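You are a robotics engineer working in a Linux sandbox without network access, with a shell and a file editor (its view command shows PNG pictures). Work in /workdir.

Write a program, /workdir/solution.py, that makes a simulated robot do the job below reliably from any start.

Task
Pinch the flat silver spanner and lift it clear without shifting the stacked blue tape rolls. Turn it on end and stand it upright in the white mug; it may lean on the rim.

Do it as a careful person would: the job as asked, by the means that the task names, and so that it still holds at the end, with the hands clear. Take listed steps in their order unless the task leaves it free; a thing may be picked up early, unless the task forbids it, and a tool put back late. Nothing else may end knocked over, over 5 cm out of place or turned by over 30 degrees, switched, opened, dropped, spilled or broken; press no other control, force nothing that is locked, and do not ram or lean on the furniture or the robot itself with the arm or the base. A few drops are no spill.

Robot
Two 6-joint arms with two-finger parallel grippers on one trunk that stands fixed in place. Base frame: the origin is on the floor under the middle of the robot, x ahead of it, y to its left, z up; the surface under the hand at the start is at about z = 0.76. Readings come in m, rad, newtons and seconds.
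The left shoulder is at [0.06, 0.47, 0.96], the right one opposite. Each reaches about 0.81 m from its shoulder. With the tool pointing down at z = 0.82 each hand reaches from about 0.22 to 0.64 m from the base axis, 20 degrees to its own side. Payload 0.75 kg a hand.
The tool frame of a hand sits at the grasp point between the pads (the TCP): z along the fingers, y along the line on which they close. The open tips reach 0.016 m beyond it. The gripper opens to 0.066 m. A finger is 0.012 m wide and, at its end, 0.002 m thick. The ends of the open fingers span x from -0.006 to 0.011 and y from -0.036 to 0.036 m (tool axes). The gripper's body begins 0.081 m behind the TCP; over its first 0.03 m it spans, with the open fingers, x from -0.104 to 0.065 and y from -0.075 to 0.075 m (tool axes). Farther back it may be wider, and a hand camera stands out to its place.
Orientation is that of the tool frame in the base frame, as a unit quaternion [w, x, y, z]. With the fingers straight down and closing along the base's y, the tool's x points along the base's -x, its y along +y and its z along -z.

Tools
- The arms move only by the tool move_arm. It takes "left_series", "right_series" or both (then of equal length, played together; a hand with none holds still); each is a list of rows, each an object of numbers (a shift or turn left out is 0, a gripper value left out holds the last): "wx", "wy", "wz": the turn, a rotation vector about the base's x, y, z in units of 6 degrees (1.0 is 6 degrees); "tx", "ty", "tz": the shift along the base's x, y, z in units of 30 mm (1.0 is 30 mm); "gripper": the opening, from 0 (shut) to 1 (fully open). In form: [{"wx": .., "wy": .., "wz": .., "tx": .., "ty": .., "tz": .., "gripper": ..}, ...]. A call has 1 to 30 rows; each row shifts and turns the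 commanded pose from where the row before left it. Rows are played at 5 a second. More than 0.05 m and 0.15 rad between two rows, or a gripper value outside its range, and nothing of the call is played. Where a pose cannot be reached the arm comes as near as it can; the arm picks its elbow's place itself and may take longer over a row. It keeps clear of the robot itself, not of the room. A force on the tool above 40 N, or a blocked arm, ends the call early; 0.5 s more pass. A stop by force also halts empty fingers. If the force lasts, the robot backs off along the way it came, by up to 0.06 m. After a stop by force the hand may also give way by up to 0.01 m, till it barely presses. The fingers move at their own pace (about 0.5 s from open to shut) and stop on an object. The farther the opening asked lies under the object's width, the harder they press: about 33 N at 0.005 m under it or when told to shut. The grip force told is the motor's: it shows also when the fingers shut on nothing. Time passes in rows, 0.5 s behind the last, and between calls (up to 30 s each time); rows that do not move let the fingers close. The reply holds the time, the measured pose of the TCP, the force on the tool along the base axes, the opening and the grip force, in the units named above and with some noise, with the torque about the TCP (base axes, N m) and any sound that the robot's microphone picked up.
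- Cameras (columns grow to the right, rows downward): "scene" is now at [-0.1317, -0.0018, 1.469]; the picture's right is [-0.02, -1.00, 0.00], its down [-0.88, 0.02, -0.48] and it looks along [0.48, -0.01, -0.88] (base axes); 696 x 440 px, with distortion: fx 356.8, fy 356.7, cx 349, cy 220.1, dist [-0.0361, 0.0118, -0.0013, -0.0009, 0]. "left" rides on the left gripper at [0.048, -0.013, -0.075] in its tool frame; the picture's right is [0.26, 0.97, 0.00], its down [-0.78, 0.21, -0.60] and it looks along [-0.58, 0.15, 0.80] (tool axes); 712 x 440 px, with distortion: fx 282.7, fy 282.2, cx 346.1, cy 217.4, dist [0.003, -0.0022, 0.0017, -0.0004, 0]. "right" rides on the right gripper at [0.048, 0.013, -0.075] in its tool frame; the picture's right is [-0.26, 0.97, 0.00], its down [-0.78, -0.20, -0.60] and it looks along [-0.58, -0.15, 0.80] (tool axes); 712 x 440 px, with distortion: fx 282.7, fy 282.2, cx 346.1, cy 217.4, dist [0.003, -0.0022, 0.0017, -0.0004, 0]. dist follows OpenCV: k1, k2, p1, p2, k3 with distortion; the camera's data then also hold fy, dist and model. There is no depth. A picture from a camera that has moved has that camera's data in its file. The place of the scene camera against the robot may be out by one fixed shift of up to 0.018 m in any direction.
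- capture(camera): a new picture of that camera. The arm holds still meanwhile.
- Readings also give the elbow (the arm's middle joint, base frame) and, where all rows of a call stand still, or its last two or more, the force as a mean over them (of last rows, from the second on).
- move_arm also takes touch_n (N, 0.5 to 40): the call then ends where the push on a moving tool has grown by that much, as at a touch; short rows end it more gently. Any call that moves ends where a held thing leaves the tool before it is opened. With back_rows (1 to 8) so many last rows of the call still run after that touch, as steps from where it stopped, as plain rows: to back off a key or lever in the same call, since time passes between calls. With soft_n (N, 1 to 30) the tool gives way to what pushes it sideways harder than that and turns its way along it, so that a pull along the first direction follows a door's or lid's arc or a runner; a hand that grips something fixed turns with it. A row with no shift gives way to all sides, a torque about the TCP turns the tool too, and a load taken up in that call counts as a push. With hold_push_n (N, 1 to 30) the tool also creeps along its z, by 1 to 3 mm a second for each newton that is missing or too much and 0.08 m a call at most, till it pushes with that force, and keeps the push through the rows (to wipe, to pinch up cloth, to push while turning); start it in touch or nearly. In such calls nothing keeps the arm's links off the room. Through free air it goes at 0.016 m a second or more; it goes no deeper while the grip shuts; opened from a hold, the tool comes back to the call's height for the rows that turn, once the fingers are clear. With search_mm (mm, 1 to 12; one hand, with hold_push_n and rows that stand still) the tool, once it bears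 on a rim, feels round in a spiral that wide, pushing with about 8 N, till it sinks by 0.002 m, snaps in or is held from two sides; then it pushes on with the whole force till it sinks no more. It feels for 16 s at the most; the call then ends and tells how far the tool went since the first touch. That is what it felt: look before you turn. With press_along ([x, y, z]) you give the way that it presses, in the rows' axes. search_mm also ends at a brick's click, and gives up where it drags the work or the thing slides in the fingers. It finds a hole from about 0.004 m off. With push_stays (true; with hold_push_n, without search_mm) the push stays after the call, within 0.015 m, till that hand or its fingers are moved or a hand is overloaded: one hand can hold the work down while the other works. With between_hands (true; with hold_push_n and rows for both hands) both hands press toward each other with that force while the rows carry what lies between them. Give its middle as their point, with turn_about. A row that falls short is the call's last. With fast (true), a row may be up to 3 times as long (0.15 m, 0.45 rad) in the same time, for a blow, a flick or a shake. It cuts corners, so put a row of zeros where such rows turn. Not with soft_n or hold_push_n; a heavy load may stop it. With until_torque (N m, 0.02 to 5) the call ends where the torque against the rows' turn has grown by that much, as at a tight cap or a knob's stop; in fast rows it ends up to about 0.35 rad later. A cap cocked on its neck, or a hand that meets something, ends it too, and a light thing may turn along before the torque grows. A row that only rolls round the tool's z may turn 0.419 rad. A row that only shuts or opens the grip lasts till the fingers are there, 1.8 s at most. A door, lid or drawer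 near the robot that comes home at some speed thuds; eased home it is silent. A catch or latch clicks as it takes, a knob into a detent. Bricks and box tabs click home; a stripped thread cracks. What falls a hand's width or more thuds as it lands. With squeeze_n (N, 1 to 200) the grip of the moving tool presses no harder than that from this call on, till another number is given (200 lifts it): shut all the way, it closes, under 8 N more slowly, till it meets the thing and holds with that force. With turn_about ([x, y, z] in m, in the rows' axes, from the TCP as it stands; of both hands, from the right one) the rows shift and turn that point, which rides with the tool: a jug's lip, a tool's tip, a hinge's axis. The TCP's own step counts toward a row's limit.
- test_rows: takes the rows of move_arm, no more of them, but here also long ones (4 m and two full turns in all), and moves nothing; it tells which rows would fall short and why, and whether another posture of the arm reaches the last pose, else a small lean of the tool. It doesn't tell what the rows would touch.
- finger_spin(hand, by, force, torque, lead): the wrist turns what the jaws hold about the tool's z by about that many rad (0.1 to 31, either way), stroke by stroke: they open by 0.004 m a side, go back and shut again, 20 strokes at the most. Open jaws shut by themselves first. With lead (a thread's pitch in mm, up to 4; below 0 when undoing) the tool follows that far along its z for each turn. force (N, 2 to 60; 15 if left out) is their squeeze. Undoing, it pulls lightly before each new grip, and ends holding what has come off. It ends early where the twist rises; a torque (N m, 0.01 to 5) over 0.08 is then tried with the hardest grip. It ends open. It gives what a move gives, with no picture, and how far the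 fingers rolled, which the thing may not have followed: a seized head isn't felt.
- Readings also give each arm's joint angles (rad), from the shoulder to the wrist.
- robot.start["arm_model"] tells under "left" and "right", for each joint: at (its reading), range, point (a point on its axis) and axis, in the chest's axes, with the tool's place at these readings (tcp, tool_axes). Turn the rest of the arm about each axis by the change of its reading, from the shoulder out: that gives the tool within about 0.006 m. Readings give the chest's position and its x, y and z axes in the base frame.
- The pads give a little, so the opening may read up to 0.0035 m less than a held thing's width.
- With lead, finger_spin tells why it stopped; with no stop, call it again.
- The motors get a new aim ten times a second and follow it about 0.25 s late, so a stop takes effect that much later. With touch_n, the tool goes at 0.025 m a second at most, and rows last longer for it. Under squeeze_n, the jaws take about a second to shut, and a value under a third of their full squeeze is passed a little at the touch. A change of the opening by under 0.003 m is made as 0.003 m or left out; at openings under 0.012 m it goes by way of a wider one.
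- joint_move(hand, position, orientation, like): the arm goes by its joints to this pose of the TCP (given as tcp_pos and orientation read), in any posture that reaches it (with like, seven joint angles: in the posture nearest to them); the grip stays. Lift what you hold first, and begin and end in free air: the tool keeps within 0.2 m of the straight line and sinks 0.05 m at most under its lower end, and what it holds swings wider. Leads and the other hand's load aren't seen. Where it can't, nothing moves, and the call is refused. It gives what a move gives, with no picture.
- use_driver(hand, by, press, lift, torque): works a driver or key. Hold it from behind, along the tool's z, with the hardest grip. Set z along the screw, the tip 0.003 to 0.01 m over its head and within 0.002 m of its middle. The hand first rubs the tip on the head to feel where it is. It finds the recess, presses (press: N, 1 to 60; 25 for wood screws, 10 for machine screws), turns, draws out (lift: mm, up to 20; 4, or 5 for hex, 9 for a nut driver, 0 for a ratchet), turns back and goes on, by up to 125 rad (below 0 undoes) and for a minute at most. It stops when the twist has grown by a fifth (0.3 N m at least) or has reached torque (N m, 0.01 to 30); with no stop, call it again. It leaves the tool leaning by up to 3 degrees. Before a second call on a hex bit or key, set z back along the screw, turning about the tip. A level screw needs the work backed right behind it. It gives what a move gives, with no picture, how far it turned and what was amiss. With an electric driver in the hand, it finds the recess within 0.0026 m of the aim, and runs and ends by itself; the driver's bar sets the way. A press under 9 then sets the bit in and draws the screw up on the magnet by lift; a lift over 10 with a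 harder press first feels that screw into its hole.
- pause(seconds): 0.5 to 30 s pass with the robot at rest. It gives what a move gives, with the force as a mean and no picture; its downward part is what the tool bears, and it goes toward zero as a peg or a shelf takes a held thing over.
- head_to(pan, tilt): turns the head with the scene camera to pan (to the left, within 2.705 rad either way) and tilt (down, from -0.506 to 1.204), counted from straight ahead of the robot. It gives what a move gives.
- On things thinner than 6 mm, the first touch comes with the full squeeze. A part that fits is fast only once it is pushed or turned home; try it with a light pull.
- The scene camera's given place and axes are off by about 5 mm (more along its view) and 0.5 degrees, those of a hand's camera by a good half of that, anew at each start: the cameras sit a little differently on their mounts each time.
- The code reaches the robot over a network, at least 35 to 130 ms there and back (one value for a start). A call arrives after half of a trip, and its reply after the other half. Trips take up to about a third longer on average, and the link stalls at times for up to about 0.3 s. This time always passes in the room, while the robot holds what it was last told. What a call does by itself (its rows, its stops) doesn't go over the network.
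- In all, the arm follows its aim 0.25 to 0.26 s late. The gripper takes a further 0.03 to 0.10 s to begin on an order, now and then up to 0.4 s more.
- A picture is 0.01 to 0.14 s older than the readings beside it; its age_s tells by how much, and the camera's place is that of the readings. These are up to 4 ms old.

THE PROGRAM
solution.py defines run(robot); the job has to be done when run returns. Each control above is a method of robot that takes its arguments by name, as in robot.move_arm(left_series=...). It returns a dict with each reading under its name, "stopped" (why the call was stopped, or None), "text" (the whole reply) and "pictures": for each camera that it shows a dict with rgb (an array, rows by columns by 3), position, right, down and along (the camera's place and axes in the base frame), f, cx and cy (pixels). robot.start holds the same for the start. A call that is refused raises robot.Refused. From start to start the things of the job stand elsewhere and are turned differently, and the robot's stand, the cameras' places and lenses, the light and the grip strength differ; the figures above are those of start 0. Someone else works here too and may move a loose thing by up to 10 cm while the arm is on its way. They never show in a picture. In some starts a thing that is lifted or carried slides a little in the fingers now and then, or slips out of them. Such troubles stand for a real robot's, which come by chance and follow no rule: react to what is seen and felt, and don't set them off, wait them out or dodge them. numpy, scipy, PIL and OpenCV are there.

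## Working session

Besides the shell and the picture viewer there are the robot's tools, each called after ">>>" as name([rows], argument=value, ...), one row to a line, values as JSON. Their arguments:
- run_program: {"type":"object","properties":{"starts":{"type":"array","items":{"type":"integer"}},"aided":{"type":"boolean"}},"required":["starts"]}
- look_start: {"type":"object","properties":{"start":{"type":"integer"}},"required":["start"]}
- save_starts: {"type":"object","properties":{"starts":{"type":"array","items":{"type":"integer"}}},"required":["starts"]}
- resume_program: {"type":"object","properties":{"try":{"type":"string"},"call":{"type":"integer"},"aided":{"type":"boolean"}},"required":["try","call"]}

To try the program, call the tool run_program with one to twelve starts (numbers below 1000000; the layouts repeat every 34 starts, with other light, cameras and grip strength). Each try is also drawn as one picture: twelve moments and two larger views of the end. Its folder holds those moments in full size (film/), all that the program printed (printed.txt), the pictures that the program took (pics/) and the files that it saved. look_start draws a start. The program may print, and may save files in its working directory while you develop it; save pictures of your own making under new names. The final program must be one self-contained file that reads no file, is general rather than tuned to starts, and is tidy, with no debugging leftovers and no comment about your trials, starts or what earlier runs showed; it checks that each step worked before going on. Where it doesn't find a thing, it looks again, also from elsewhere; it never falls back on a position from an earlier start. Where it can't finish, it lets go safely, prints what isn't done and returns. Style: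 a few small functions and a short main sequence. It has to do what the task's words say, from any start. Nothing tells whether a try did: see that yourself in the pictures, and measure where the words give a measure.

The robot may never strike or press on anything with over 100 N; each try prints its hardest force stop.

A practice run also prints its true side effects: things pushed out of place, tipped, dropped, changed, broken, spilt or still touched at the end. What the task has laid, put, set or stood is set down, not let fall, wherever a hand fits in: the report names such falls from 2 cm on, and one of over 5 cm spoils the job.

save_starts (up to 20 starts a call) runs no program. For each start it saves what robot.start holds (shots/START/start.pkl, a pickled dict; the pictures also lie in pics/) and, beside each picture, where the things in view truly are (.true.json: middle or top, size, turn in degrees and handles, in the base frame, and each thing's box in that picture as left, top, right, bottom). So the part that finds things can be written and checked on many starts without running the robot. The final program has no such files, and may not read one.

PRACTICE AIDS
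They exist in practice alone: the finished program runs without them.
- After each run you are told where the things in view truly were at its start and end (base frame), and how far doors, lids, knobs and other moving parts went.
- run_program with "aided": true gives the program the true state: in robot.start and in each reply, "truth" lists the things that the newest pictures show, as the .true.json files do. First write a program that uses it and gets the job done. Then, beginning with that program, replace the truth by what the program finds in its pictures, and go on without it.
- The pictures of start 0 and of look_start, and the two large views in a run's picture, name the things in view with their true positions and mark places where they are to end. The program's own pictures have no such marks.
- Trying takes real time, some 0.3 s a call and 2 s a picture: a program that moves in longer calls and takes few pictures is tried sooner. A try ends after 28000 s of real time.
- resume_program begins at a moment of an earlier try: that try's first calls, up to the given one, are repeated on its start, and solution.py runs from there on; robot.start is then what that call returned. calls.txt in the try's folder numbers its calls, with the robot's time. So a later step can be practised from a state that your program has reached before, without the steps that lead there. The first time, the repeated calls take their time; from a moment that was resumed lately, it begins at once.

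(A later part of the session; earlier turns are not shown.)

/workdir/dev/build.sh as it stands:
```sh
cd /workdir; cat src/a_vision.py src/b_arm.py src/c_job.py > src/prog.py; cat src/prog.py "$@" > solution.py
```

```bash
cd /workdir && sh dev/build.sh && wc -l solution.py && cat src/a_vision.py
```

```text
734 solution.py
"""Pinch the spanner off the tape rolls, turn it on end and stand it in the mug."""
from collections import namedtuple
from contextlib import suppress
from copy import copy
from itertools import product

import cv2
import numpy as np
from scipy.spatial.transform import Rotation

# Sizes in metres.
TABLE = 0.76
TAPE_TOP, TAPE_RADIUS = TABLE + 0.05, 0.056
MUG_RIM, MUG_DEPTH, MUG_RADIUS = TABLE + 0.095, 0.088, 0.039
HALF_LENGTH = 0.092
TIP = np.array([-0.0015, 0, 0.0165])  # the lower corner of the fingertips, in the tool frame

X, Y, UP = np.eye(3)
DEG = np.pi / 180
Pose = namedtuple("Pose", "p R")
BENCH, BENCH_HALF = Pose(0.46 * X, np.eye(3)), (0.26, 0.5)  # the area that is searched


class Setback(Exception):
    """A step did not work."""


def unit(v):
    return v / np.linalg.norm(v, axis=-1, keepdims=True)


def turn(rotvec):
    return Rotation.from_rotvec(rotvec).as_matrix()


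def turn_between(a, b):
    return Rotation.from_matrix(b @ a.T).as_rotvec()


def frame(z, x):
    """Axes with the given z, and x as near to the given x as it can be."""
    z = unit(z)
    x = unit(x - z * (x @ z))
    return np.column_stack([x, np.cross(z, x), z])


# ---------------------------------------------------------------- shapes

# edges: rows of (point, tangent, half thickness); inside and outside: points on and beside the thing.
Shape = namedtuple("Shape", "edges inside outside")


def stroke(corners, half=0.0, spacing=0.003):
    """Edge points along a line that runs anticlockwise round the material."""
    corners = np.array(corners, float)
    run = np.r_[0, np.cumsum(np.linalg.norm(np.diff(corners, axis=0), axis=1))]
    at = np.linspace(0, run[-1], max(3, round(run[-1] / spacing)) + 1)
    line = np.column_stack([np.interp(at, run, c) for c in corners.T])
    return np.c_[(line[1:] + line[:-1]) / 2, unit(np.diff(line, axis=0)), np.full(len(at) - 1, half)]


def arc(radius, x=0.0, z=0.0, start=0, end=360, count=60):
    a = np.linspace(start, end, count) * DEG
    return np.c_[x + radius * np.cos(a), radius * np.sin(a), np.full(count, z)]


def spanner_shape():
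    """Flat in the xy plane, with the open jaw toward +x and the ring toward -x."""
    side = np.array([[-69, 7.4, 0], [-60, 6.6, 0], [-40, 6.3, 0], [0, 6.5, 0], [25, 6.8, 0],
                     [42, 7.3, 0], [53, 8.2, 0], [63, 9.8, 0]]) / 1000
    edges = [stroke(side * [1, -1, 1], 0.001), stroke(side[::-1], 0.001),
             stroke(arc(0.0158, 0.0775, 0, 42, 142), 0.003, 0.002), stroke(arc(0.0158, 0.0775, 0, 218, 318), 0.003, 0.002),
             stroke([[0.072, -0.004, 0], [0.072, 0.004, 0]][::-1], 0.003, 0.002),
             stroke(arc(0.0112, -0.0805, 0, 40, 320), 0.004, 0.002), stroke(arc(0.0075, -0.0805)[::-1], 0.004, 0.003)]
    xs = np.linspace(-0.068, 0.068, 18)
    inside = [(x, 0, 0) for x in xs] + [(0.08, 0.012, 0), (0.08, -0.012, 0)]
    outside = [(x, y, 0) for x in xs[:-2] for y in (-0.014, 0.014)] + [(0.085, 0, 0), (-0.0805, 0, 0), (0.1, 0, 0), (-0.1, 0, 0)]
    return Shape(np.vstack(edges), inside, outside)


def finger_shape():
    """The ends of the open fingers in the tool frame."""
    edges, inside = [], []
    for s in (-1, 1):
        top, low = np.array([0.0085, s * 0.0327, 0.0165]), np.array([-0.0015, s * 0.0327, 0.0165])
        outer, inner = 0.02 * np.array([0.17, s * 0.495, -1]), 0.02 * np.array([-0.3, s * 0.11, -1])
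        edges += [stroke(line, 0, 0.001) for line in ([top, low], [top, top + outer], [low, low + inner])]
        inside += [(top + low + k * (outer + inner)) / 2 for k in (0.15, 0.3, 0.5, 0.8)]
    return Shape(np.vstack(edges), inside, [(0.003, s * 0.028, 0.0165) for s in (-1, 1)])


def stretch(shape, start, end):
    """The part of a shape between two values of x."""
    return Shape(*(points[(points[:, 0] > start) & (points[:, 0] < end)] for points in map(np.array, shape)))


SPANNER = spanner_shape()
JAW_END, NECK = stretch(SPANNER, 0.02, 0.11), stretch(SPANNER, 0.012, 0.058)
FINGERS = finger_shape()
TAPE = Shape(np.vstack([stroke(arc(r), 0, 0.006) for r in (TAPE_RADIUS, 0.041, 0.038)]),
             arc(0.0485, count=30), np.r_[arc(0.028, count=12), arc(0.08, count=12)])
MUG = Shape(np.vstack([stroke(arc(r), 0, 0.005) for r in (MUG_RADIUS, 0.035)]),
            np.r_[arc(0.037, count=20), arc(0.02, count=8), arc(0.028, z=-0.06, count=12)], arc(0.055, count=24))


# ---------------------------------------------------------------- vision

class View:
    """One picture with its camera; scores how well a shape at some pose explains it."""

    def __init__(self, picture):
        self.lens = picture
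        self.centre = np.array(picture["position"], float)
        self.axes = frame(np.array(picture["along"]), np.array(picture["right"]))
        self.rgb = cv2.GaussianBlur(picture["rgb"].astype(np.float32), (0, 0), 0.7)
        self.edges, self.blurred, self.news = self.thin_edges(), {}, None
        self.cones = []  # (axis, cosine) at the lens: only what lies within all of them is heeded
        high, low = self.rgb.max(-1), self.rgb.min(-1)
        level = np.median(high)
        grey = np.clip(1.5 - 4 * (high - low) / (high + 15), 0, 1)
        self.tints = {"grey": grey * np.clip(high / level * 5 - 1, 0, 1),
                      "white": grey * np.clip(low / level * 2 - 0.7, 0, 1),
                      "blue": np.clip(4 * (self.rgb[..., 2] - self.rgb[..., 0]) / (high + 15), 0, 1),
                      "dark": np.clip(2 - 2 * high / level, 0, 1)}

    def thin_edges(self):
        """Edge ridges, each pixel holding its strength times (cos, sin) of twice its direction."""
        root = np.sqrt(self.rgb + 8)
        gx, gy = cv2.Sobel(root, -1, 1, 0), cv2.Sobel(root, -1, 0, 1)
        a, b = (gx * gx - gy * gy).sum(-1), (2 * gx * gy).sum(-1)
        strength, angle = (a * a + b * b) ** 0.25, np.arctan2(b, a)
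        rows, cols = np.indices(a.shape, np.float32)
        dx, dy = np.cos(angle / 2), np.sin(angle / 2)
        beside = [cv2.remap(strength, cols + s * dx, rows + s * dy, cv2.INTER_LINEAR) for s in (-1, 1)]
        noise = np.median(strength)
        weight = np.clip((strength - 1.5 * noise) / (strength + 3 * noise), 0, 1) * (strength >= np.maximum(*beside))
        weight[:2], weight[-2:], weight[:, :2], weight[:, -2:] = 0, 0, 0, 0
        return np.dstack([weight * np.cos(angle), weight * np.sin(angle)])

    def pixels(self, points):
        """Pixel coordinates of points given in the camera's own axes."""
        c = self.lens
        depth = np.maximum(points[..., 2], 1e-3)
        x, y = points[..., 0] / depth, points[..., 1] / depth
        k1, k2, p1, p2, k3 = map(float, c["dist"])
        r = np.minimum(x * x + y * y, 3)
        gain = 1 + r * (k1 + r * (k2 + r * k3))
        return (np.float32(c["cx"] + c["f"] * (x * gain + 2 * p1 * x * y + p2 * (r + 2 * x * x))),
                np.float32(c["cy"] + c["fy"] * (y * gain + p1 * (r + 2 * y * y) + 2 * p2 * x * y)))

    def sample(self, image, points):
        """The image's values at points in the camera's axes, and which points are in the picture."""
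        u, v = self.pixels(points)
        shown = (u > 2) & (u < image.shape[1] - 3) & (v > 2) & (v < image.shape[0] - 3)
        for axis, cosine in self.cones:
            shown &= unit(points) @ (unit(axis) @ self.axes) > cosine
        return cv2.remap(image, u, v, cv2.INTER_LINEAR), shown

    def compare(self, earlier):
        """Make news a copy that shows only what has changed since an earlier view from the same place."""
        change = abs(np.sqrt(self.rgb + 8) - np.sqrt(earlier.rgb + 8)).max(-1)
        new, self.news = np.clip(2 * (change - np.median(change)) - 0.5, 0, 1), copy(self)
        self.news.edges, self.news.blurred = self.edges * cv2.dilate(new, None)[..., None], {}
        self.news.tints = {"grey": new * (0.3 + 0.7 * self.tints["grey"])}

    def beside(self, point, radius):
        """A copy that leaves out what shows within a radius of a point."""
        view, ray = copy(self), point - self.centre
        view.cones = [(-ray, -np.cos(radius / np.linalg.norm(ray)))]
        return view

    def through_gap(self, tool, width):
        """A copy that keeps to what shows between the lower edges of the nearly shut fingers."""
        view = copy(self)
        corners = {s: tool.p + tool.R @ (TIP + s * width / 2 * Y) - self.centre for s in (-1, 1)}
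        view.cones = [(s * np.cross(corner, tool.R @ [-0.3, s * 0.11, -1]), 0) for s, corner in corners.items()]
        return view

    def score(self, shape, tint, p, R, blur):
        """Edge match plus colour match for a batch of poses."""
        if blur not in self.blurred:
            self.blurred[blur] = cv2.GaussianBlur(self.edges, (0, 0), blur) * blur * 2.5
        origin = ((p - self.centre) @ self.axes)[:, None].astype(np.float32)
        basis = (R.transpose(0, 2, 1) @ self.axes).astype(np.float32)
        point, tangent, half = np.split(shape.edges.astype(np.float32), [3, 6], axis=1)
        point, tangent, normal = origin + point @ basis, tangent @ basis, basis[:, 2:]
        if half.any():
            hidden_wall = np.sign((np.cross(tangent, normal) * point).sum(-1, keepdims=True))
            point = point - hidden_wall * np.sign((normal * origin).sum(-1, keepdims=True)) * half * normal
        dx, dy = (tangent[..., i] * point[..., 2] - point[..., i] * tangent[..., 2] for i in (0, 1))
        seen, shown = self.sample(self.blurred[blur], point)
        match = (seen[..., 0] * (dy * dy - dx * dx) - seen[..., 1] * 2 * dx * dy) / (dx * dx + dy * dy + 1e-12)
        total = (np.clip(match, -0.3, 0.9) * shown).sum(1) / np.maximum(shown.sum(1), 0.5 * shown.shape[1])
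        if tint:
            for sign, where in ((0.5, shape.inside), (-0.5, shape.outside)):
                seen, shown = self.sample(self.tints[tint], origin + np.float32(where) @ basis)
                total += sign * (seen * shown).sum(1) / np.maximum(shown.sum(1), 0.5 * shown.shape[1])
        return total


def search(view, shape, tint, poses, count, samples, blurs, pull):
    """The best of a family of poses, and its score; poses maps rows of count numbers in [-1, 1] to poses.

    The search is a random sampling, refined by differential evolution on ever sharper edges.
    """
    def rate(x, blur):
        fits = [view.score(shape, tint, *poses(x[i:i + 2000]), blur) for i in range(0, len(x), 2000)]
        return np.concatenate(fits) - pull * (x * x).sum(1) - (abs(x).max(1) > 1)

    rng = np.random.default_rng(0)
    crowd = rng.uniform(-1, 1, (samples, count))
    for blur in blurs:
        rates = rate(crowd, blur)
        keep = np.argsort(-rates)[:80]
        crowd, rates = crowd[keep], rates[keep]
        for _ in range(24):
            a, b = rng.integers(80, size=(2, 80))
            stride = 10 ** rng.uniform(-1.7, 0, (80, 1))
            trial = crowd + stride * (crowd[a] - crowd[b] + 0.02 * rng.normal(size=crowd.shape))
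            trial[::3] += crowd[rates.argmax()] - crowd[::3]
            trial_rates = rate(trial, blur)
            better = trial_rates > rates
            crowd[better], rates[better] = trial[better], trial_rates[better]
    p, R = poses(crowd[[rates.argmax()]])
    return Pose(p[0], R[0]), view.score(shape, tint, p, R, blurs[-1])[0]


def fit(view, shape, tint, guess, spread, samples=3000, blurs=(5, 2.5, 1.2), pull=0.02):
    """The best pose near a guess; spread bounds the shift (m) and turn (rad) along the guess's own axes."""
    free = np.diag(spread)[np.nonzero(spread)]

    def poses(x):
        x = x @ free
        return guess.p + x[:, :3] @ guess.R.T, guess.R @ Rotation.from_euler("xyz", x[:, 3:]).as_matrix()

    return search(view, shape, tint, poses, len(free), samples, blurs, pull)
```

```bash
cd /workdir && cat src/b_arm.py
```

```text
# ---------------------------------------------------------------- arms

OPEN, EMPTY = 0.066, 0.0005
WRIST_BEHIND, WRIST_REACH = 0.2, 0.6
STRAIGHT = 0.8  # an elbow bent by less than this counts as nearly straight
JOINTS = [0, 1, 3, 4, 5, 6]


class Rig:
    """The robot's controls and its latest readings."""

    def __init__(self, robot):
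        self.robot, self.readings = robot, dict(robot.start)
        self.arms = [Arm(self, "left", 1), Arm(self, "right", -1)]
        self.first_view = None

    def do(self, control, **arguments):
        try:
            reply = getattr(self.robot, control)(**arguments)
        except self.robot.Refused as refusal:
            raise Setback(f"{control} was refused: {refusal}") from None
        self.readings.update(reply)
        return reply

    def picture(self, camera):
        return self.do("capture", camera=camera)["pictures"][camera]

    def overview(self):
        """A view of the bench from the head, compared with the first such view."""
        if not self.first_view:
            self.do("head_to", pan=0.0, tilt=0.9)
        view = View(self.picture("scene"))
        self.first_view = self.first_view or view
        view.compare(self.first_view)
        return view


class Arm:
    def __init__(self, rig, name, side):
        self.rig, self.name, self.side = rig, name, side
        model = {key: np.array(value) for key, value in rig.readings["arm_model"][name].items()}
        chest = np.array(rig.readings["chest position"])
        self.axes, self.points, self.zero = model["axis"][JOINTS], model["point"][JOINTS] + chest, model["at"][JOINTS]
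        self.tool = Pose(model["tcp"] + chest, frame(model["tool_axes"][2], model["tool_axes"][0]))
        self.limits, self.shoulder = model["range"][JOINTS].T, self.points[1]
        self.home = Pose(np.array([0.26, side * 0.40, TABLE + 0.30]), frame(-UP, -X))
        self.lookout = Pose(np.array([0.34, side * 0.08, TABLE + 0.32]), frame(0.18 * X - UP, -X))
        self.camera_shift, self.camera_trust = np.zeros(3), 0.7
        self.picked_at = None  # the tool's pose where it took what it holds

    @property
    def pose(self):
        w, *xyz = self.rig.readings[f"{self.name}_orientation"]
        return Pose(np.array(self.rig.readings[f"{self.name}_tcp_pos"]), Rotation.from_quat([*xyz, w]).as_matrix())

    @property
    def joints(self):
        return np.array(self.rig.readings[f"{self.name}_joint angles"])[JOINTS]

    @property
    def width(self):
        return self.rig.readings[f"{self.name}_grip_width"]

    @property
    def upthrust(self):
        return self.rig.readings[f"{self.name}_wrist_force"][2]

    def forward(self, joints):
        """The tool's pose and its Jacobian."""
        R, t, axes, points = np.eye(3), np.zeros(3), [], []
        for axis, point, step in zip(self.axes, self.points, turn(self.axes * (joints - self.zero)[:, None])):
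            axes.append(R @ axis)
            points.append(R @ point + t)
            t, R = t + R @ (point - step @ point), R @ step
        p = R @ self.tool.p + t
        return Pose(p, R @ self.tool.R), np.c_[np.cross(axes, p - np.array(points)), axes].T

    def spare(self, pose):
        """How much farther than this pose the arm could reach."""
        return WRIST_REACH - np.linalg.norm(pose.p - WRIST_BEHIND * pose.R[:, 2] - self.shoulder)

    def solve(self, goal):
        """Joint angles for a pose, clear of the joints' stops and of a straight wrist; else None."""
        joints = self.zero.copy()
        for _ in range(60):
            now, jacobian = self.forward(joints)
            error = np.r_[goal.p - now.p, turn_between(now.R, goal.R)]
            if abs(error).max() < 1e-4:
                break
            step = np.linalg.solve(jacobian.T @ jacobian + 1e-5 * np.eye(6), jacobian.T @ error)
            joints += step / max(1, abs(step).max() / 0.4)
        if joints[4] < 0:
            joints[3:] = joints[3] + np.pi, -joints[4], joints[5] + np.pi
        joints = (joints + np.pi) % (2 * np.pi) - np.pi
        inside = (joints > self.limits[0] + 0.05).all() and (joints < self.limits[1] - 0.05).all()
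        return joints if abs(error).max() < 1e-3 and inside and joints[4] > 0.3 else None

    def reaches(self, poses, spare):
        """Whether the arm can pass through these poses without a flip of the wrist, with so much reach to spare."""
        if min(map(self.spare, poses)) < spare:
            return False
        postures = [self.solve(pose) for pose in poses]
        return all(q is not None and abs(q - postures[0]).max() < 1.2 for q in postures)

    def play(self, steps, opening=None):
        """Send (shift, turn) steps as rows."""
        rows = [dict(zip(("tx", "ty", "tz", "wx", "wy", "wz"), map(float, [*shift / 0.03, *spin / (6 * DEG)])))
                for shift, spin in steps]
        if opening is not None:
            rows[0]["gripper"] = opening / OPEN
        for first in range(0, len(rows), 30):
            stopped = self.rig.do("move_arm", **{f"{self.name}_series": rows[first:first + 30]})["stopped"]
            if stopped and "force" in stopped and self.joints[2] < STRAIGHT and self.pose.p[2] > MUG_RIM + 0.03:
                return  # in free air, a nearly straight arm reads its own friction as a push
            if stopped:
                raise Setback(f"the {self.name} arm was stopped: {stopped}")

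    def step(self, shift, spin=np.zeros(3), pace=0.02, opening=None):
        count = int(max(np.linalg.norm(shift) / pace, np.linalg.norm(spin) / 0.11)) + 1
        self.play([(shift / count, spin / count)] * count, opening)

    def near(self, goal, slack):
        now = self.pose
        return np.linalg.norm(goal.p - now.p) < slack and np.linalg.norm(turn_between(now.R, goal.R)) < 10 * slack

    def move(self, goal, slack=0.003, pace=0.02, tries=5):
        """Go straight to a pose, aiming anew until the soft joints have got there."""
        for _ in range(tries):
            if self.near(goal, slack):
                return
            self.step(goal.p - self.pose.p, turn_between(self.pose.R, goal.R), pace)
            if self.upthrust > 17:
                raise Setback(f"the {self.name} hand has come down on something")

    def travel(self, goal):
        """Go far in legs that turn all joints evenly; a load is carried over the table's free front."""
        start, end = self.joints, self.solve(goal)
        if end is None:
            raise Setback(f"the {self.name} arm cannot reach {goal.p.round(2)}")
        bow = -0.1 * X if self.picked_at else 0
        for part in np.linspace(0, 1, int(abs(end - start).max() / 0.75) + 2)[1:-1]:
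            p, R = self.forward(start + part * (end - start))[0]
            self.move(self.over(Pose(p + bow * np.sin(np.pi * part), R), 0), slack=0.04, pace=0.03, tries=3)
        self.move(goal, slack=0.008, pace=0.03)
        if not self.near(goal, 0.03):
            raise Setback(f"the {self.name} arm did not get to {goal.p.round(2)}")

    def over(self, pose, height):
        """The pose raised by a height, and drawn in toward the shoulder until it is in easy reach."""
        inward = unit((self.shoulder - pose.p) * [1, 1, 0])
        choices = [Pose(pose.p + height * UP + by * inward, pose.R) for by in np.arange(0, 0.15, 0.005)]
        return next((choice for choice in choices if self.spare(choice) > 0.025), choices[0])

    def rise(self, height):
        """Lift the hand to at least this height above the table, at first straight up."""
        if self.pose.p[2] < TAPE_TOP + 0.02:
            self.step(0.05 * UP, pace=0.012)
        if self.pose.p[2] < TABLE + height - 0.02:
            self.move(self.over(self.pose, TABLE + height - self.pose.p[2]), slack=0.015)

    def feel_down(self, depth, push=10):
        """Sink straight down by this much in small steps, or until something bears a push (N)."""
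        goal, stuck = self.pose.p - depth * UP, 0
        for _ in range(round(depth / 0.003) + 12):
            before = self.pose.p
            if before[2] < goal[2] + 0.0015 or stuck == 2:
                return
            self.step((goal - before) * [0.4, 0.4, 0] - 0.003 * UP)
            stuck = stuck + 1 if self.upthrust > push and before[2] - self.pose.p[2] < 0.001 else 0

    def grip(self, opening):
        self.play([(np.zeros(3), np.zeros(3))] * 3, opening)

    def park(self):
        if np.linalg.norm(self.pose.p - self.home.p) > 0.03:
            self.rise(0.24)
            self.travel(self.home)
        if self.width < OPEN - 0.001:
            self.grip(OPEN)

    def look(self):
        """A view from the hand's camera, its place corrected by where the open fingertips show."""
        picture, tool = self.rig.picture(self.name), self.pose
        view = View(picture)
        if self.width > OPEN - 0.001:
            tips, match = fit(view, FINGERS, "dark", tool, [0.012, 0.012, 0.012, 0, 0, 0], pull=0.01)
            if match > self.camera_trust:
                self.camera_shift, self.camera_trust = (tool.p - tips.p) @ tool.R, match
        view.centre += tool.R @ self.camera_shift
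        return view
```

```bash
cd /workdir && cat src/c_job.py; cat dev/build.sh; cat dev/hook.py
```

```text
# ---------------------------------------------------------------- planning

PINCH = np.array([0.003, 0.0, -0.003])  # where the shank lies between the pads, in the tool frame
BALANCE = 0.014  # the pinch lies this far from the spanner's middle, toward its heavier open jaw
STRADDLE = 0.027  # the opening with which the fingers go down beside the shank
ON_TAPE = 0.002  # the height of the spanner's middle over the tape that it lies on
HOVER = TAPE_TOP + 0.1  # the height from which the hand first looks at the spanner
TRIES = 5
# A way into the mug: the direction that the fingers point in, their slope at the end, and how much less at the rim.
Way = namedtuple("Way", "ahead slope ease")
WISHES = (29, 0.025), (29, 0.015), (29, 0.007), (24, 0.007), (19, 0.007), (19, 0)  # slope, and reach to spare
HAND = np.array([*product((-0.104, -0.02), np.linspace(-0.075, 0.075, 5), (-0.081, -0.111, -0.15)),
                 *product((0.065,), np.linspace(-0.075, 0.075, 5), (-0.081,)), (0, -0.035, -0.04), (0, 0.035, -0.04)])


def raised(pose, height):
    return Pose(pose.p + height * UP, pose.R)


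def within(tool, pose):
    return Pose((pose.p - tool.p) @ tool.R, tool.R.T @ pose.R)


def placed(tool, pose):
    return Pose(tool.p + tool.R @ pose.p, tool.R @ pose.R)


def pinch_pose(spanner, tilt):
    """The tool's pose for pinching a lying spanner by its edges, the fingers tilted toward its ring."""
    along, normal = spanner.R[:, 0], spanner.R[:, 2]
    R = frame(-np.sin(tilt) * along - np.cos(tilt) * normal, along)
    return Pose(spanner.p + BALANCE * along - R @ PINCH, R)


def lies_on(tape, spanner):
    return np.isclose(within(tape, spanner).p[2], ON_TAPE)


def ring(spanner):
    """The tip of the spanner's ring end."""
    return spanner.p - HALF_LENGTH * spanner.R[:, 0]


def standing_pose(held, foot, ahead, lean):
    """The tool's pose that puts the held spanner's ring at a point, its top leaning ahead."""
    R = frame(np.cos(lean) * UP + np.sin(lean) * ahead, np.cross(ahead, UP)) @ frame(held.R[:, 0], Y).T
    return Pose(foot - R @ ring(held), R)


def clears(tool, top, radius, margin):
    """Whether the hand keeps a margin from an upright cylinder, given by the middle of its top."""
    offsets = tool.p + HAND @ tool.R.T - top
    return ((np.linalg.norm(offsets[:, :2], axis=1) > radius + margin) | (offsets[:, 2] > margin)).all()


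def mug_poses(held, rim, way):
    """The tool's poses with the ring over the mug and on its floor.

    The fingers end sloping down into the mug's opening, so that they keep off the rim.
    """
    lean = np.clip(way.slope + np.arcsin(held.R[2, 0]), 8 * DEG, 20 * DEG)
    floor = standing_pose(held, rim - MUG_DEPTH * UP, way.ahead, lean)
    overhang = (floor.R @ (TIP - ring(held))) @ way.ahead
    floor = Pose(floor.p + max(0.022 - overhang, -0.022) * way.ahead, floor.R)
    return standing_pose(held, rim + 0.025 * UP, way.ahead, lean - way.ease), floor


def way_in(arm, held, rim, tape, wishes=WISHES):
    """A way into the mug that keeps clear of the tape and meets the first wish that can be met."""
    outward = np.arctan2(*(rim - arm.shoulder)[1::-1])
    for (slope, spare), ease, swing in product(wishes, (0, 5, 10), (32, 42, 22, 55, -22, -32)):
        way = Way(turn((outward + arm.side * swing * DEG) * UP) @ X, slope * DEG, ease * DEG)
        entry, floor = mug_poses(held, rim, way)
        if clears(floor, tape.p, TAPE_RADIUS, 0.025) and arm.reaches([entry, floor], spare):
            return way
    raise Setback(f"the {arm.name} arm cannot stand the spanner in the mug")


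def choose(arms, spanner, mug, tape):
    """An arm, a tilt for its pinch and its pose over the mug."""
    for (slope, spare), tilt, arm in product(WISHES, np.array([14, 20, 5, 28, 36]) * DEG, arms):
        tool = pinch_pose(spanner, tilt)
        held = within(tool, spanner)
        free = clears(tool, mug.p, MUG_RADIUS, 0.005) and clears(tool, tape.p, TAPE_RADIUS, 0.005)
        if free and arm.reaches([tool, raised(tool, 0.05)], spare):
            with suppress(Setback):
                return arm, tilt, mug_poses(held, mug.p, way_in(arm, held, mug.p, tape, [(slope, spare)]))[0]
    raise Setback("neither hand can get at both the spanner and the mug")


# ---------------------------------------------------------------- finding things

def find_round(view, shape, tint, height):
    """The top of the mug or of the tape anywhere on the bench, or None."""
    top, match = fit(view, shape, tint, raised(BENCH, height), [*BENCH_HALF, 0, 0, 0, 0], 16000, (2.5, 1.2), 0)
    return top if match > 0.65 else None


def fit_standing(view, mug):
    """The best pose of a spanner that has its ring on the mug's floor and leans on the far half of the rim."""
    def poses(x):
        foot = np.c_[0.028 * x[:, :2], np.full(len(x), -MUG_DEPTH)]
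        along = unit(0.033 * np.c_[np.cos(1.8 * x[:, 2]), np.sin(1.8 * x[:, 2]), np.zeros(len(x))] - foot)
        angles = np.c_[1.8 * x[:, 3], -np.arcsin(along[:, 2]), np.arctan2(along[:, 1], along[:, 0])]
        return mug.p + foot + HALF_LENGTH * along, Rotation.from_euler("xyz", angles).as_matrix()

    return search(view, JAW_END, "grey", poses, 4, 10000, (2, 1), 0)


def find_spanner(view, mug, tape):
    """The spanner on the tape, in the mug or anywhere on the table; or None."""
    on_tape, match = fit(view, SPANNER, "grey", raised(tape, ON_TAPE), [0.04, 0.04, 0, 0, 0, np.pi], 12000, (2, 1), 0)
    if match > 0.53:
        return on_tape
    anywhere = raised(BENCH, TABLE + 0.005), [*BENCH_HALF, 0, 0, 0, np.pi]
    lying, match = fit(view.news or view, SPANNER, "grey", *anywhere, 100000, (2, 1), 0)
    if view.news:
        standing, standing_match = fit_standing(view.news, mug)
        if standing_match > max(0.5, match - 0.1):
            return standing
    return lying if match > (0.42 if view.news else 0.75) else None


def lookouts(rig):
    """Views of the bench: from the head and then, while more are wanted, from each hand."""
    yield rig.overview()
    for arm in rig.arms:
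        arm.travel(arm.lookout)
        view = arm.look()
        arm.park()
        yield view


def survey(rig):
    """The poses of the spanner, the mug's rim and the tape's top."""
    for view in lookouts(rig):
        tape = find_round(view, TAPE, "blue", TAPE_TOP)
        mug = tape and find_round(view.beside(tape.p, TAPE_RADIUS), MUG, "white", MUG_RIM)
        spanner = mug and find_spanner(view, mug, tape)
        if spanner:
            return spanner, mug, tape
    raise Setback("no camera shows the spanner together with the mug and the tape")


def sight_mug(arm, mug, entry):
    """The rim as this arm finds it, in the posture in which it will set the spanner in."""
    arm.travel(arm.over(entry, 0.015))
    mug, match = fit(arm.look(), MUG, "white", mug, [0.05, 0.05, 0.025, 0.1, 0.1, 0], 6000, (8, 4, 2, 1.2))
    if match < 0.6:
        raise Setback("the mug is not under the hand")
    return mug


def sight_spanner(arm, spanner, tape, first):
    """The spanner and the tape from the hand's camera. The tape gives the height of a spanner on it."""
    view, doubt = arm.look(), 0.05 if first else 0.015
    if lies_on(tape, spanner):
        seen, _ = fit(view, TAPE, "blue", tape, [doubt, doubt, doubt * 0.6, doubt * 3, doubt * 3, 0], 6000, (8, 4, 2, 1.2))
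        spread = [0.025, 0.025, 0, 0, 0, 0.25] if first else [0.001, 0.005, 0, 0, 0, 0.06]
        (spanner, match), tape = fit(view, SPANNER, "grey", placed(seen, within(tape, spanner)), spread), seen
    elif first:
        spanner, match = fit(view, SPANNER, "grey", raised(spanner, 0.02), [0.06, 0.06, 0.045, 0, 0.5, 0.4], 60000, (8, 4, 2, 1.2))
    else:
        spanner, match = fit(view, SPANNER, "grey", spanner, [0.012, 0.012, 0.012, 0, 0.06, 0.06])
    if match < 0.6:
        raise Setback("the spanner is not under the hand")
    return spanner, tape


def check_held(arm, view, held):
    """The spanner's pose in the tool frame, as it shows between the fingers now."""
    if arm.width < EMPTY:
        raise Setback("the spanner has slipped from the pinch")
    before = placed(arm.pose, held)
    now, _ = fit(view, SPANNER, None, before, [0.02, 0.003, 0.025, 0.08, 0.45, 0.1], 9000, pull=0.1)
    for spanner in (now, before):
        if view.score(NECK, None, spanner.p[None], spanner.R[None], 2.5)[0] > 0.38:
            return within(arm.pose, spanner)
    raise Setback("the spanner has swung round in the pinch")


def check_mug(arm, view, mug):
    """The rim as it shows through the gap between the fingers; a faint one counts only where it was before."""
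    seen, match = fit(view.through_gap(arm.pose, arm.width), MUG, "white", mug, [0.04, 0.04, 0, 0, 0, 0], 3000, (4, 2, 1.2))
    if match < (0.35 if np.linalg.norm(seen.p - mug.p) < 0.01 else 0.6):
        raise Setback("the mug is no longer under the spanner")
    return seen


# ---------------------------------------------------------------- the steps

def hover(arm, spanner, tape, tilt):
    """Bring the open hand over the spanner and find it from there."""
    tool = pinch_pose(spanner, tilt)
    back = 0.1 * np.tan(tilt + 0.3) * spanner.R[:, 0]
    arm.travel(arm.over(Pose(tool.p + back, tool.R), HOVER - tool.p[2]))
    return sight_spanner(arm, spanner, tape, True)


def approach_pose(arm, spanner, tilt, height):
    """The pinch pose raised by a height, or by a little less if the hand has sunk that far already."""
    tool = pinch_pose(spanner, tilt)
    return raised(tool, np.clip(arm.pose.p[2] - tool.p[2], height - 0.008, height))


def straddle(arm, spanner, tape, tilt):
    """Bring the fingers down on both sides of the shank, correcting by eye on the way."""
    arm.grip(STRADDLE)
    stages = (0.06, 0.01), (0.03, 0.003), (0.016, 0.003)  # height and slack; the last dips into the tape's hole
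    for height, slack in stages[:3 if lies_on(tape, spanner) else 2]:
        for _ in range(4):
            arm.move(approach_pose(arm, spanner, tilt, height), 0.7 * slack, pace=0.012, tries=1)
            spanner, tape = sight_spanner(arm, spanner, tape, False)
            miss = abs(within(approach_pose(arm, spanner, tilt, height), arm.pose).p * [0.7, 1, 0.6]).max()
            if miss < slack:
                break
        if miss > slack + 0.004:
            raise Setback("the fingers did not get over the spanner")
    arm.feel_down(arm.pose.p[2] - pinch_pose(spanner, tilt).p[2])
    spanner, _ = sight_spanner(arm, spanner, tape, False)
    if abs(within(spanner, arm.pose).p[1]) > 0.009:
        raise Setback("the fingers did not get round the spanner")
    return spanner


def pinch_and_lift(arm, spanner):
    """Shut the fingers and lift the spanner clear. Returns its pose in the tool frame."""
    lying, in_plane = within(arm.pose, spanner), np.array([1, 0, 1])
    arm.picked_at = arm.pose
    arm.grip(0.0)
    arm.step(0.055 * UP, pace=0.012)
    expected = Pose(lying.p * in_plane, frame(lying.R[:, 2] * in_plane, lying.R[:, 0] * in_plane))
    return check_held(arm, arm.look(), expected)


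def turn_over_mug(arm, held, mug, tape):
    """Turn the spanner on end with its ring over the mug. Returns how it is held and the tool's pose to sink to."""
    way = way_in(arm, held, mug.p, tape)
    arm.rise(0.18)
    arm.travel(arm.over(mug_poses(held, mug.p, way)[0], 0.015))
    for slack in (0.007, 0.007, 0.008, 0.01, 0.012):
        view = arm.look()
        held, mug = check_held(arm, view, held), check_mug(arm, view, mug)
        if not arm.reaches(mug_poses(held, mug.p, way), 0):
            way = way_in(arm, held, mug.p, tape)
        entry, floor = mug_poses(held, mug.p, way)
        if arm.near(raised(entry, arm.pose.p[2] - entry.p[2]), slack):
            return held, floor
        arm.move(entry, slack=0.005, tries=3)
    raise Setback("the spanner did not come over the mug")


def stand_in_mug(arm, held, floor):
    """Lower the spanner until the mug's floor bears it, let go and draw the hand away."""
    for height in (0.06, 0.008):
        arm.move(raised(floor, height), pace=0.012, tries=2)
        now = check_held(arm, arm.look(), held)
        floor, held = raised(floor, floor.R[2] @ (ring(held) - ring(now))), now
    arm.feel_down(0.025, push=4)
    if arm.pose.p[2] > floor.p[2] + 0.02:
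        raise Setback("the spanner is caught above the mug's floor")
    arm.step(0.008 * UP)
    arm.picked_at = None
    arm.grip(STRADDLE)
    arm.move(raised(arm.pose, 0.03), slack=0.01, pace=0.008)
    arm.step(-0.07 * floor.R[:, 2] + 0.04 * UP, opening=OPEN)


def clear_hand(arm):
    """Lay down what the hand still holds where it was picked up, and park the arm."""
    if arm.picked_at and arm.width > EMPTY:
        arm.rise(0.24)
        arm.travel(arm.over(arm.picked_at, HOVER - arm.picked_at.p[2]))
        arm.move(raised(arm.picked_at, 0.015), pace=0.012)
        arm.feel_down(arm.pose.p[2] - arm.picked_at.p[2], push=6)
        arm.grip(0.02)
    arm.picked_at = None
    arm.park()


def move_spanner(rig, spanner, mug, tape):
    arm, tilt, entry = choose(rig.arms, spanner, mug, tape)
    mug = sight_mug(arm, mug, entry)
    spanner = straddle(arm, *hover(arm, spanner, tape, tilt), tilt)
    held = pinch_and_lift(arm, spanner)
    held, floor = turn_over_mug(arm, held, mug, tape)
    stand_in_mug(arm, held, floor)


def run(robot):
    rig = Rig(robot)
    for tries_left in range(TRIES, -1, -1):
        try:
            for arm in rig.arms:
                clear_hand(arm)
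            spanner, mug, tape = survey(rig)
            if spanner.R[2, 0] > np.cos(45 * DEG):
                print("Done: the spanner stands in the mug.")
                return
            if tries_left:
                move_spanner(rig, spanner, mug, tape)
        except Setback as setback:
            print(f"Setback: {setback}.")
    print("Not done: the spanner is not seen standing in the mug.")
cd /workdir; cat src/a_vision.py src/b_arm.py src/c_job.py > src/prog.py; cat src/prog.py "$@" > solution.py


# ---- development logging
import pickle as _pk, sys as _sys, traceback as _tb
_LOG=[]; _fit=search; _run=run; _do=Rig.do; _DEV={}
def _who():
    f=_sys._getframe(2); n=[]
    while f:
        if f.f_globals is globals() and not f.f_code.co_name.startswith(('_','<')): n.append(f.f_code.co_name)
        f=f.f_back
    return '/'.join(n[::-1][2:])
def search(view,shape,tint,*a,**k):
    r=_fit(view,shape,tint,*a,**k)
    name=[n for n,s in globals().items() if s is shape][0]
    _LOG.append(dict(kind='fit',who=_who(),shape=name,pic=view.lens,centre=view.centre.copy(),pose=tuple(r[0]),q=float(r[1]))); return r
def _do2(self,control,**a):
    if 'before' in _DEV: _DEV['before'](self,control,a,_who())
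    r=_do(self,control,**a); _LOG.append(dict(kind=control,who=_who(),args=a,reply=r))
    if control=='capture' and a['camera']!='scene' and 'truth' in r and _DEV.get('truth',0):
        _LOG.append(dict(kind='capture',who='truth',args=dict(camera='scene'),reply=self.robot.capture(camera='scene')))
    return r
Rig.do=_do2
def run(robot):
    _LOG.append(dict(kind='start',who='',args={},reply=dict(robot.start)))
    try: _run(robot)
    except Exception as e: print('CRASH',str(e)[:120] if isinstance(e,Setback) else _tb.format_exc()[-400:])
    _pk.dump(_LOG,open('log.pkl','wb'))
```

```bash
cd /workdir && sh dev/build.sh dev/hook.py && python3 -c "import ast;ast.parse(open('solution.py').read())" && ls; ls runs 2>/dev/null | tail -3
```

```text
camerr.py
dev
m0.png
m1.png
pics
runs
shots
solution.py
src
start0
tab.py
028_start20
028_start21
028_start31
```

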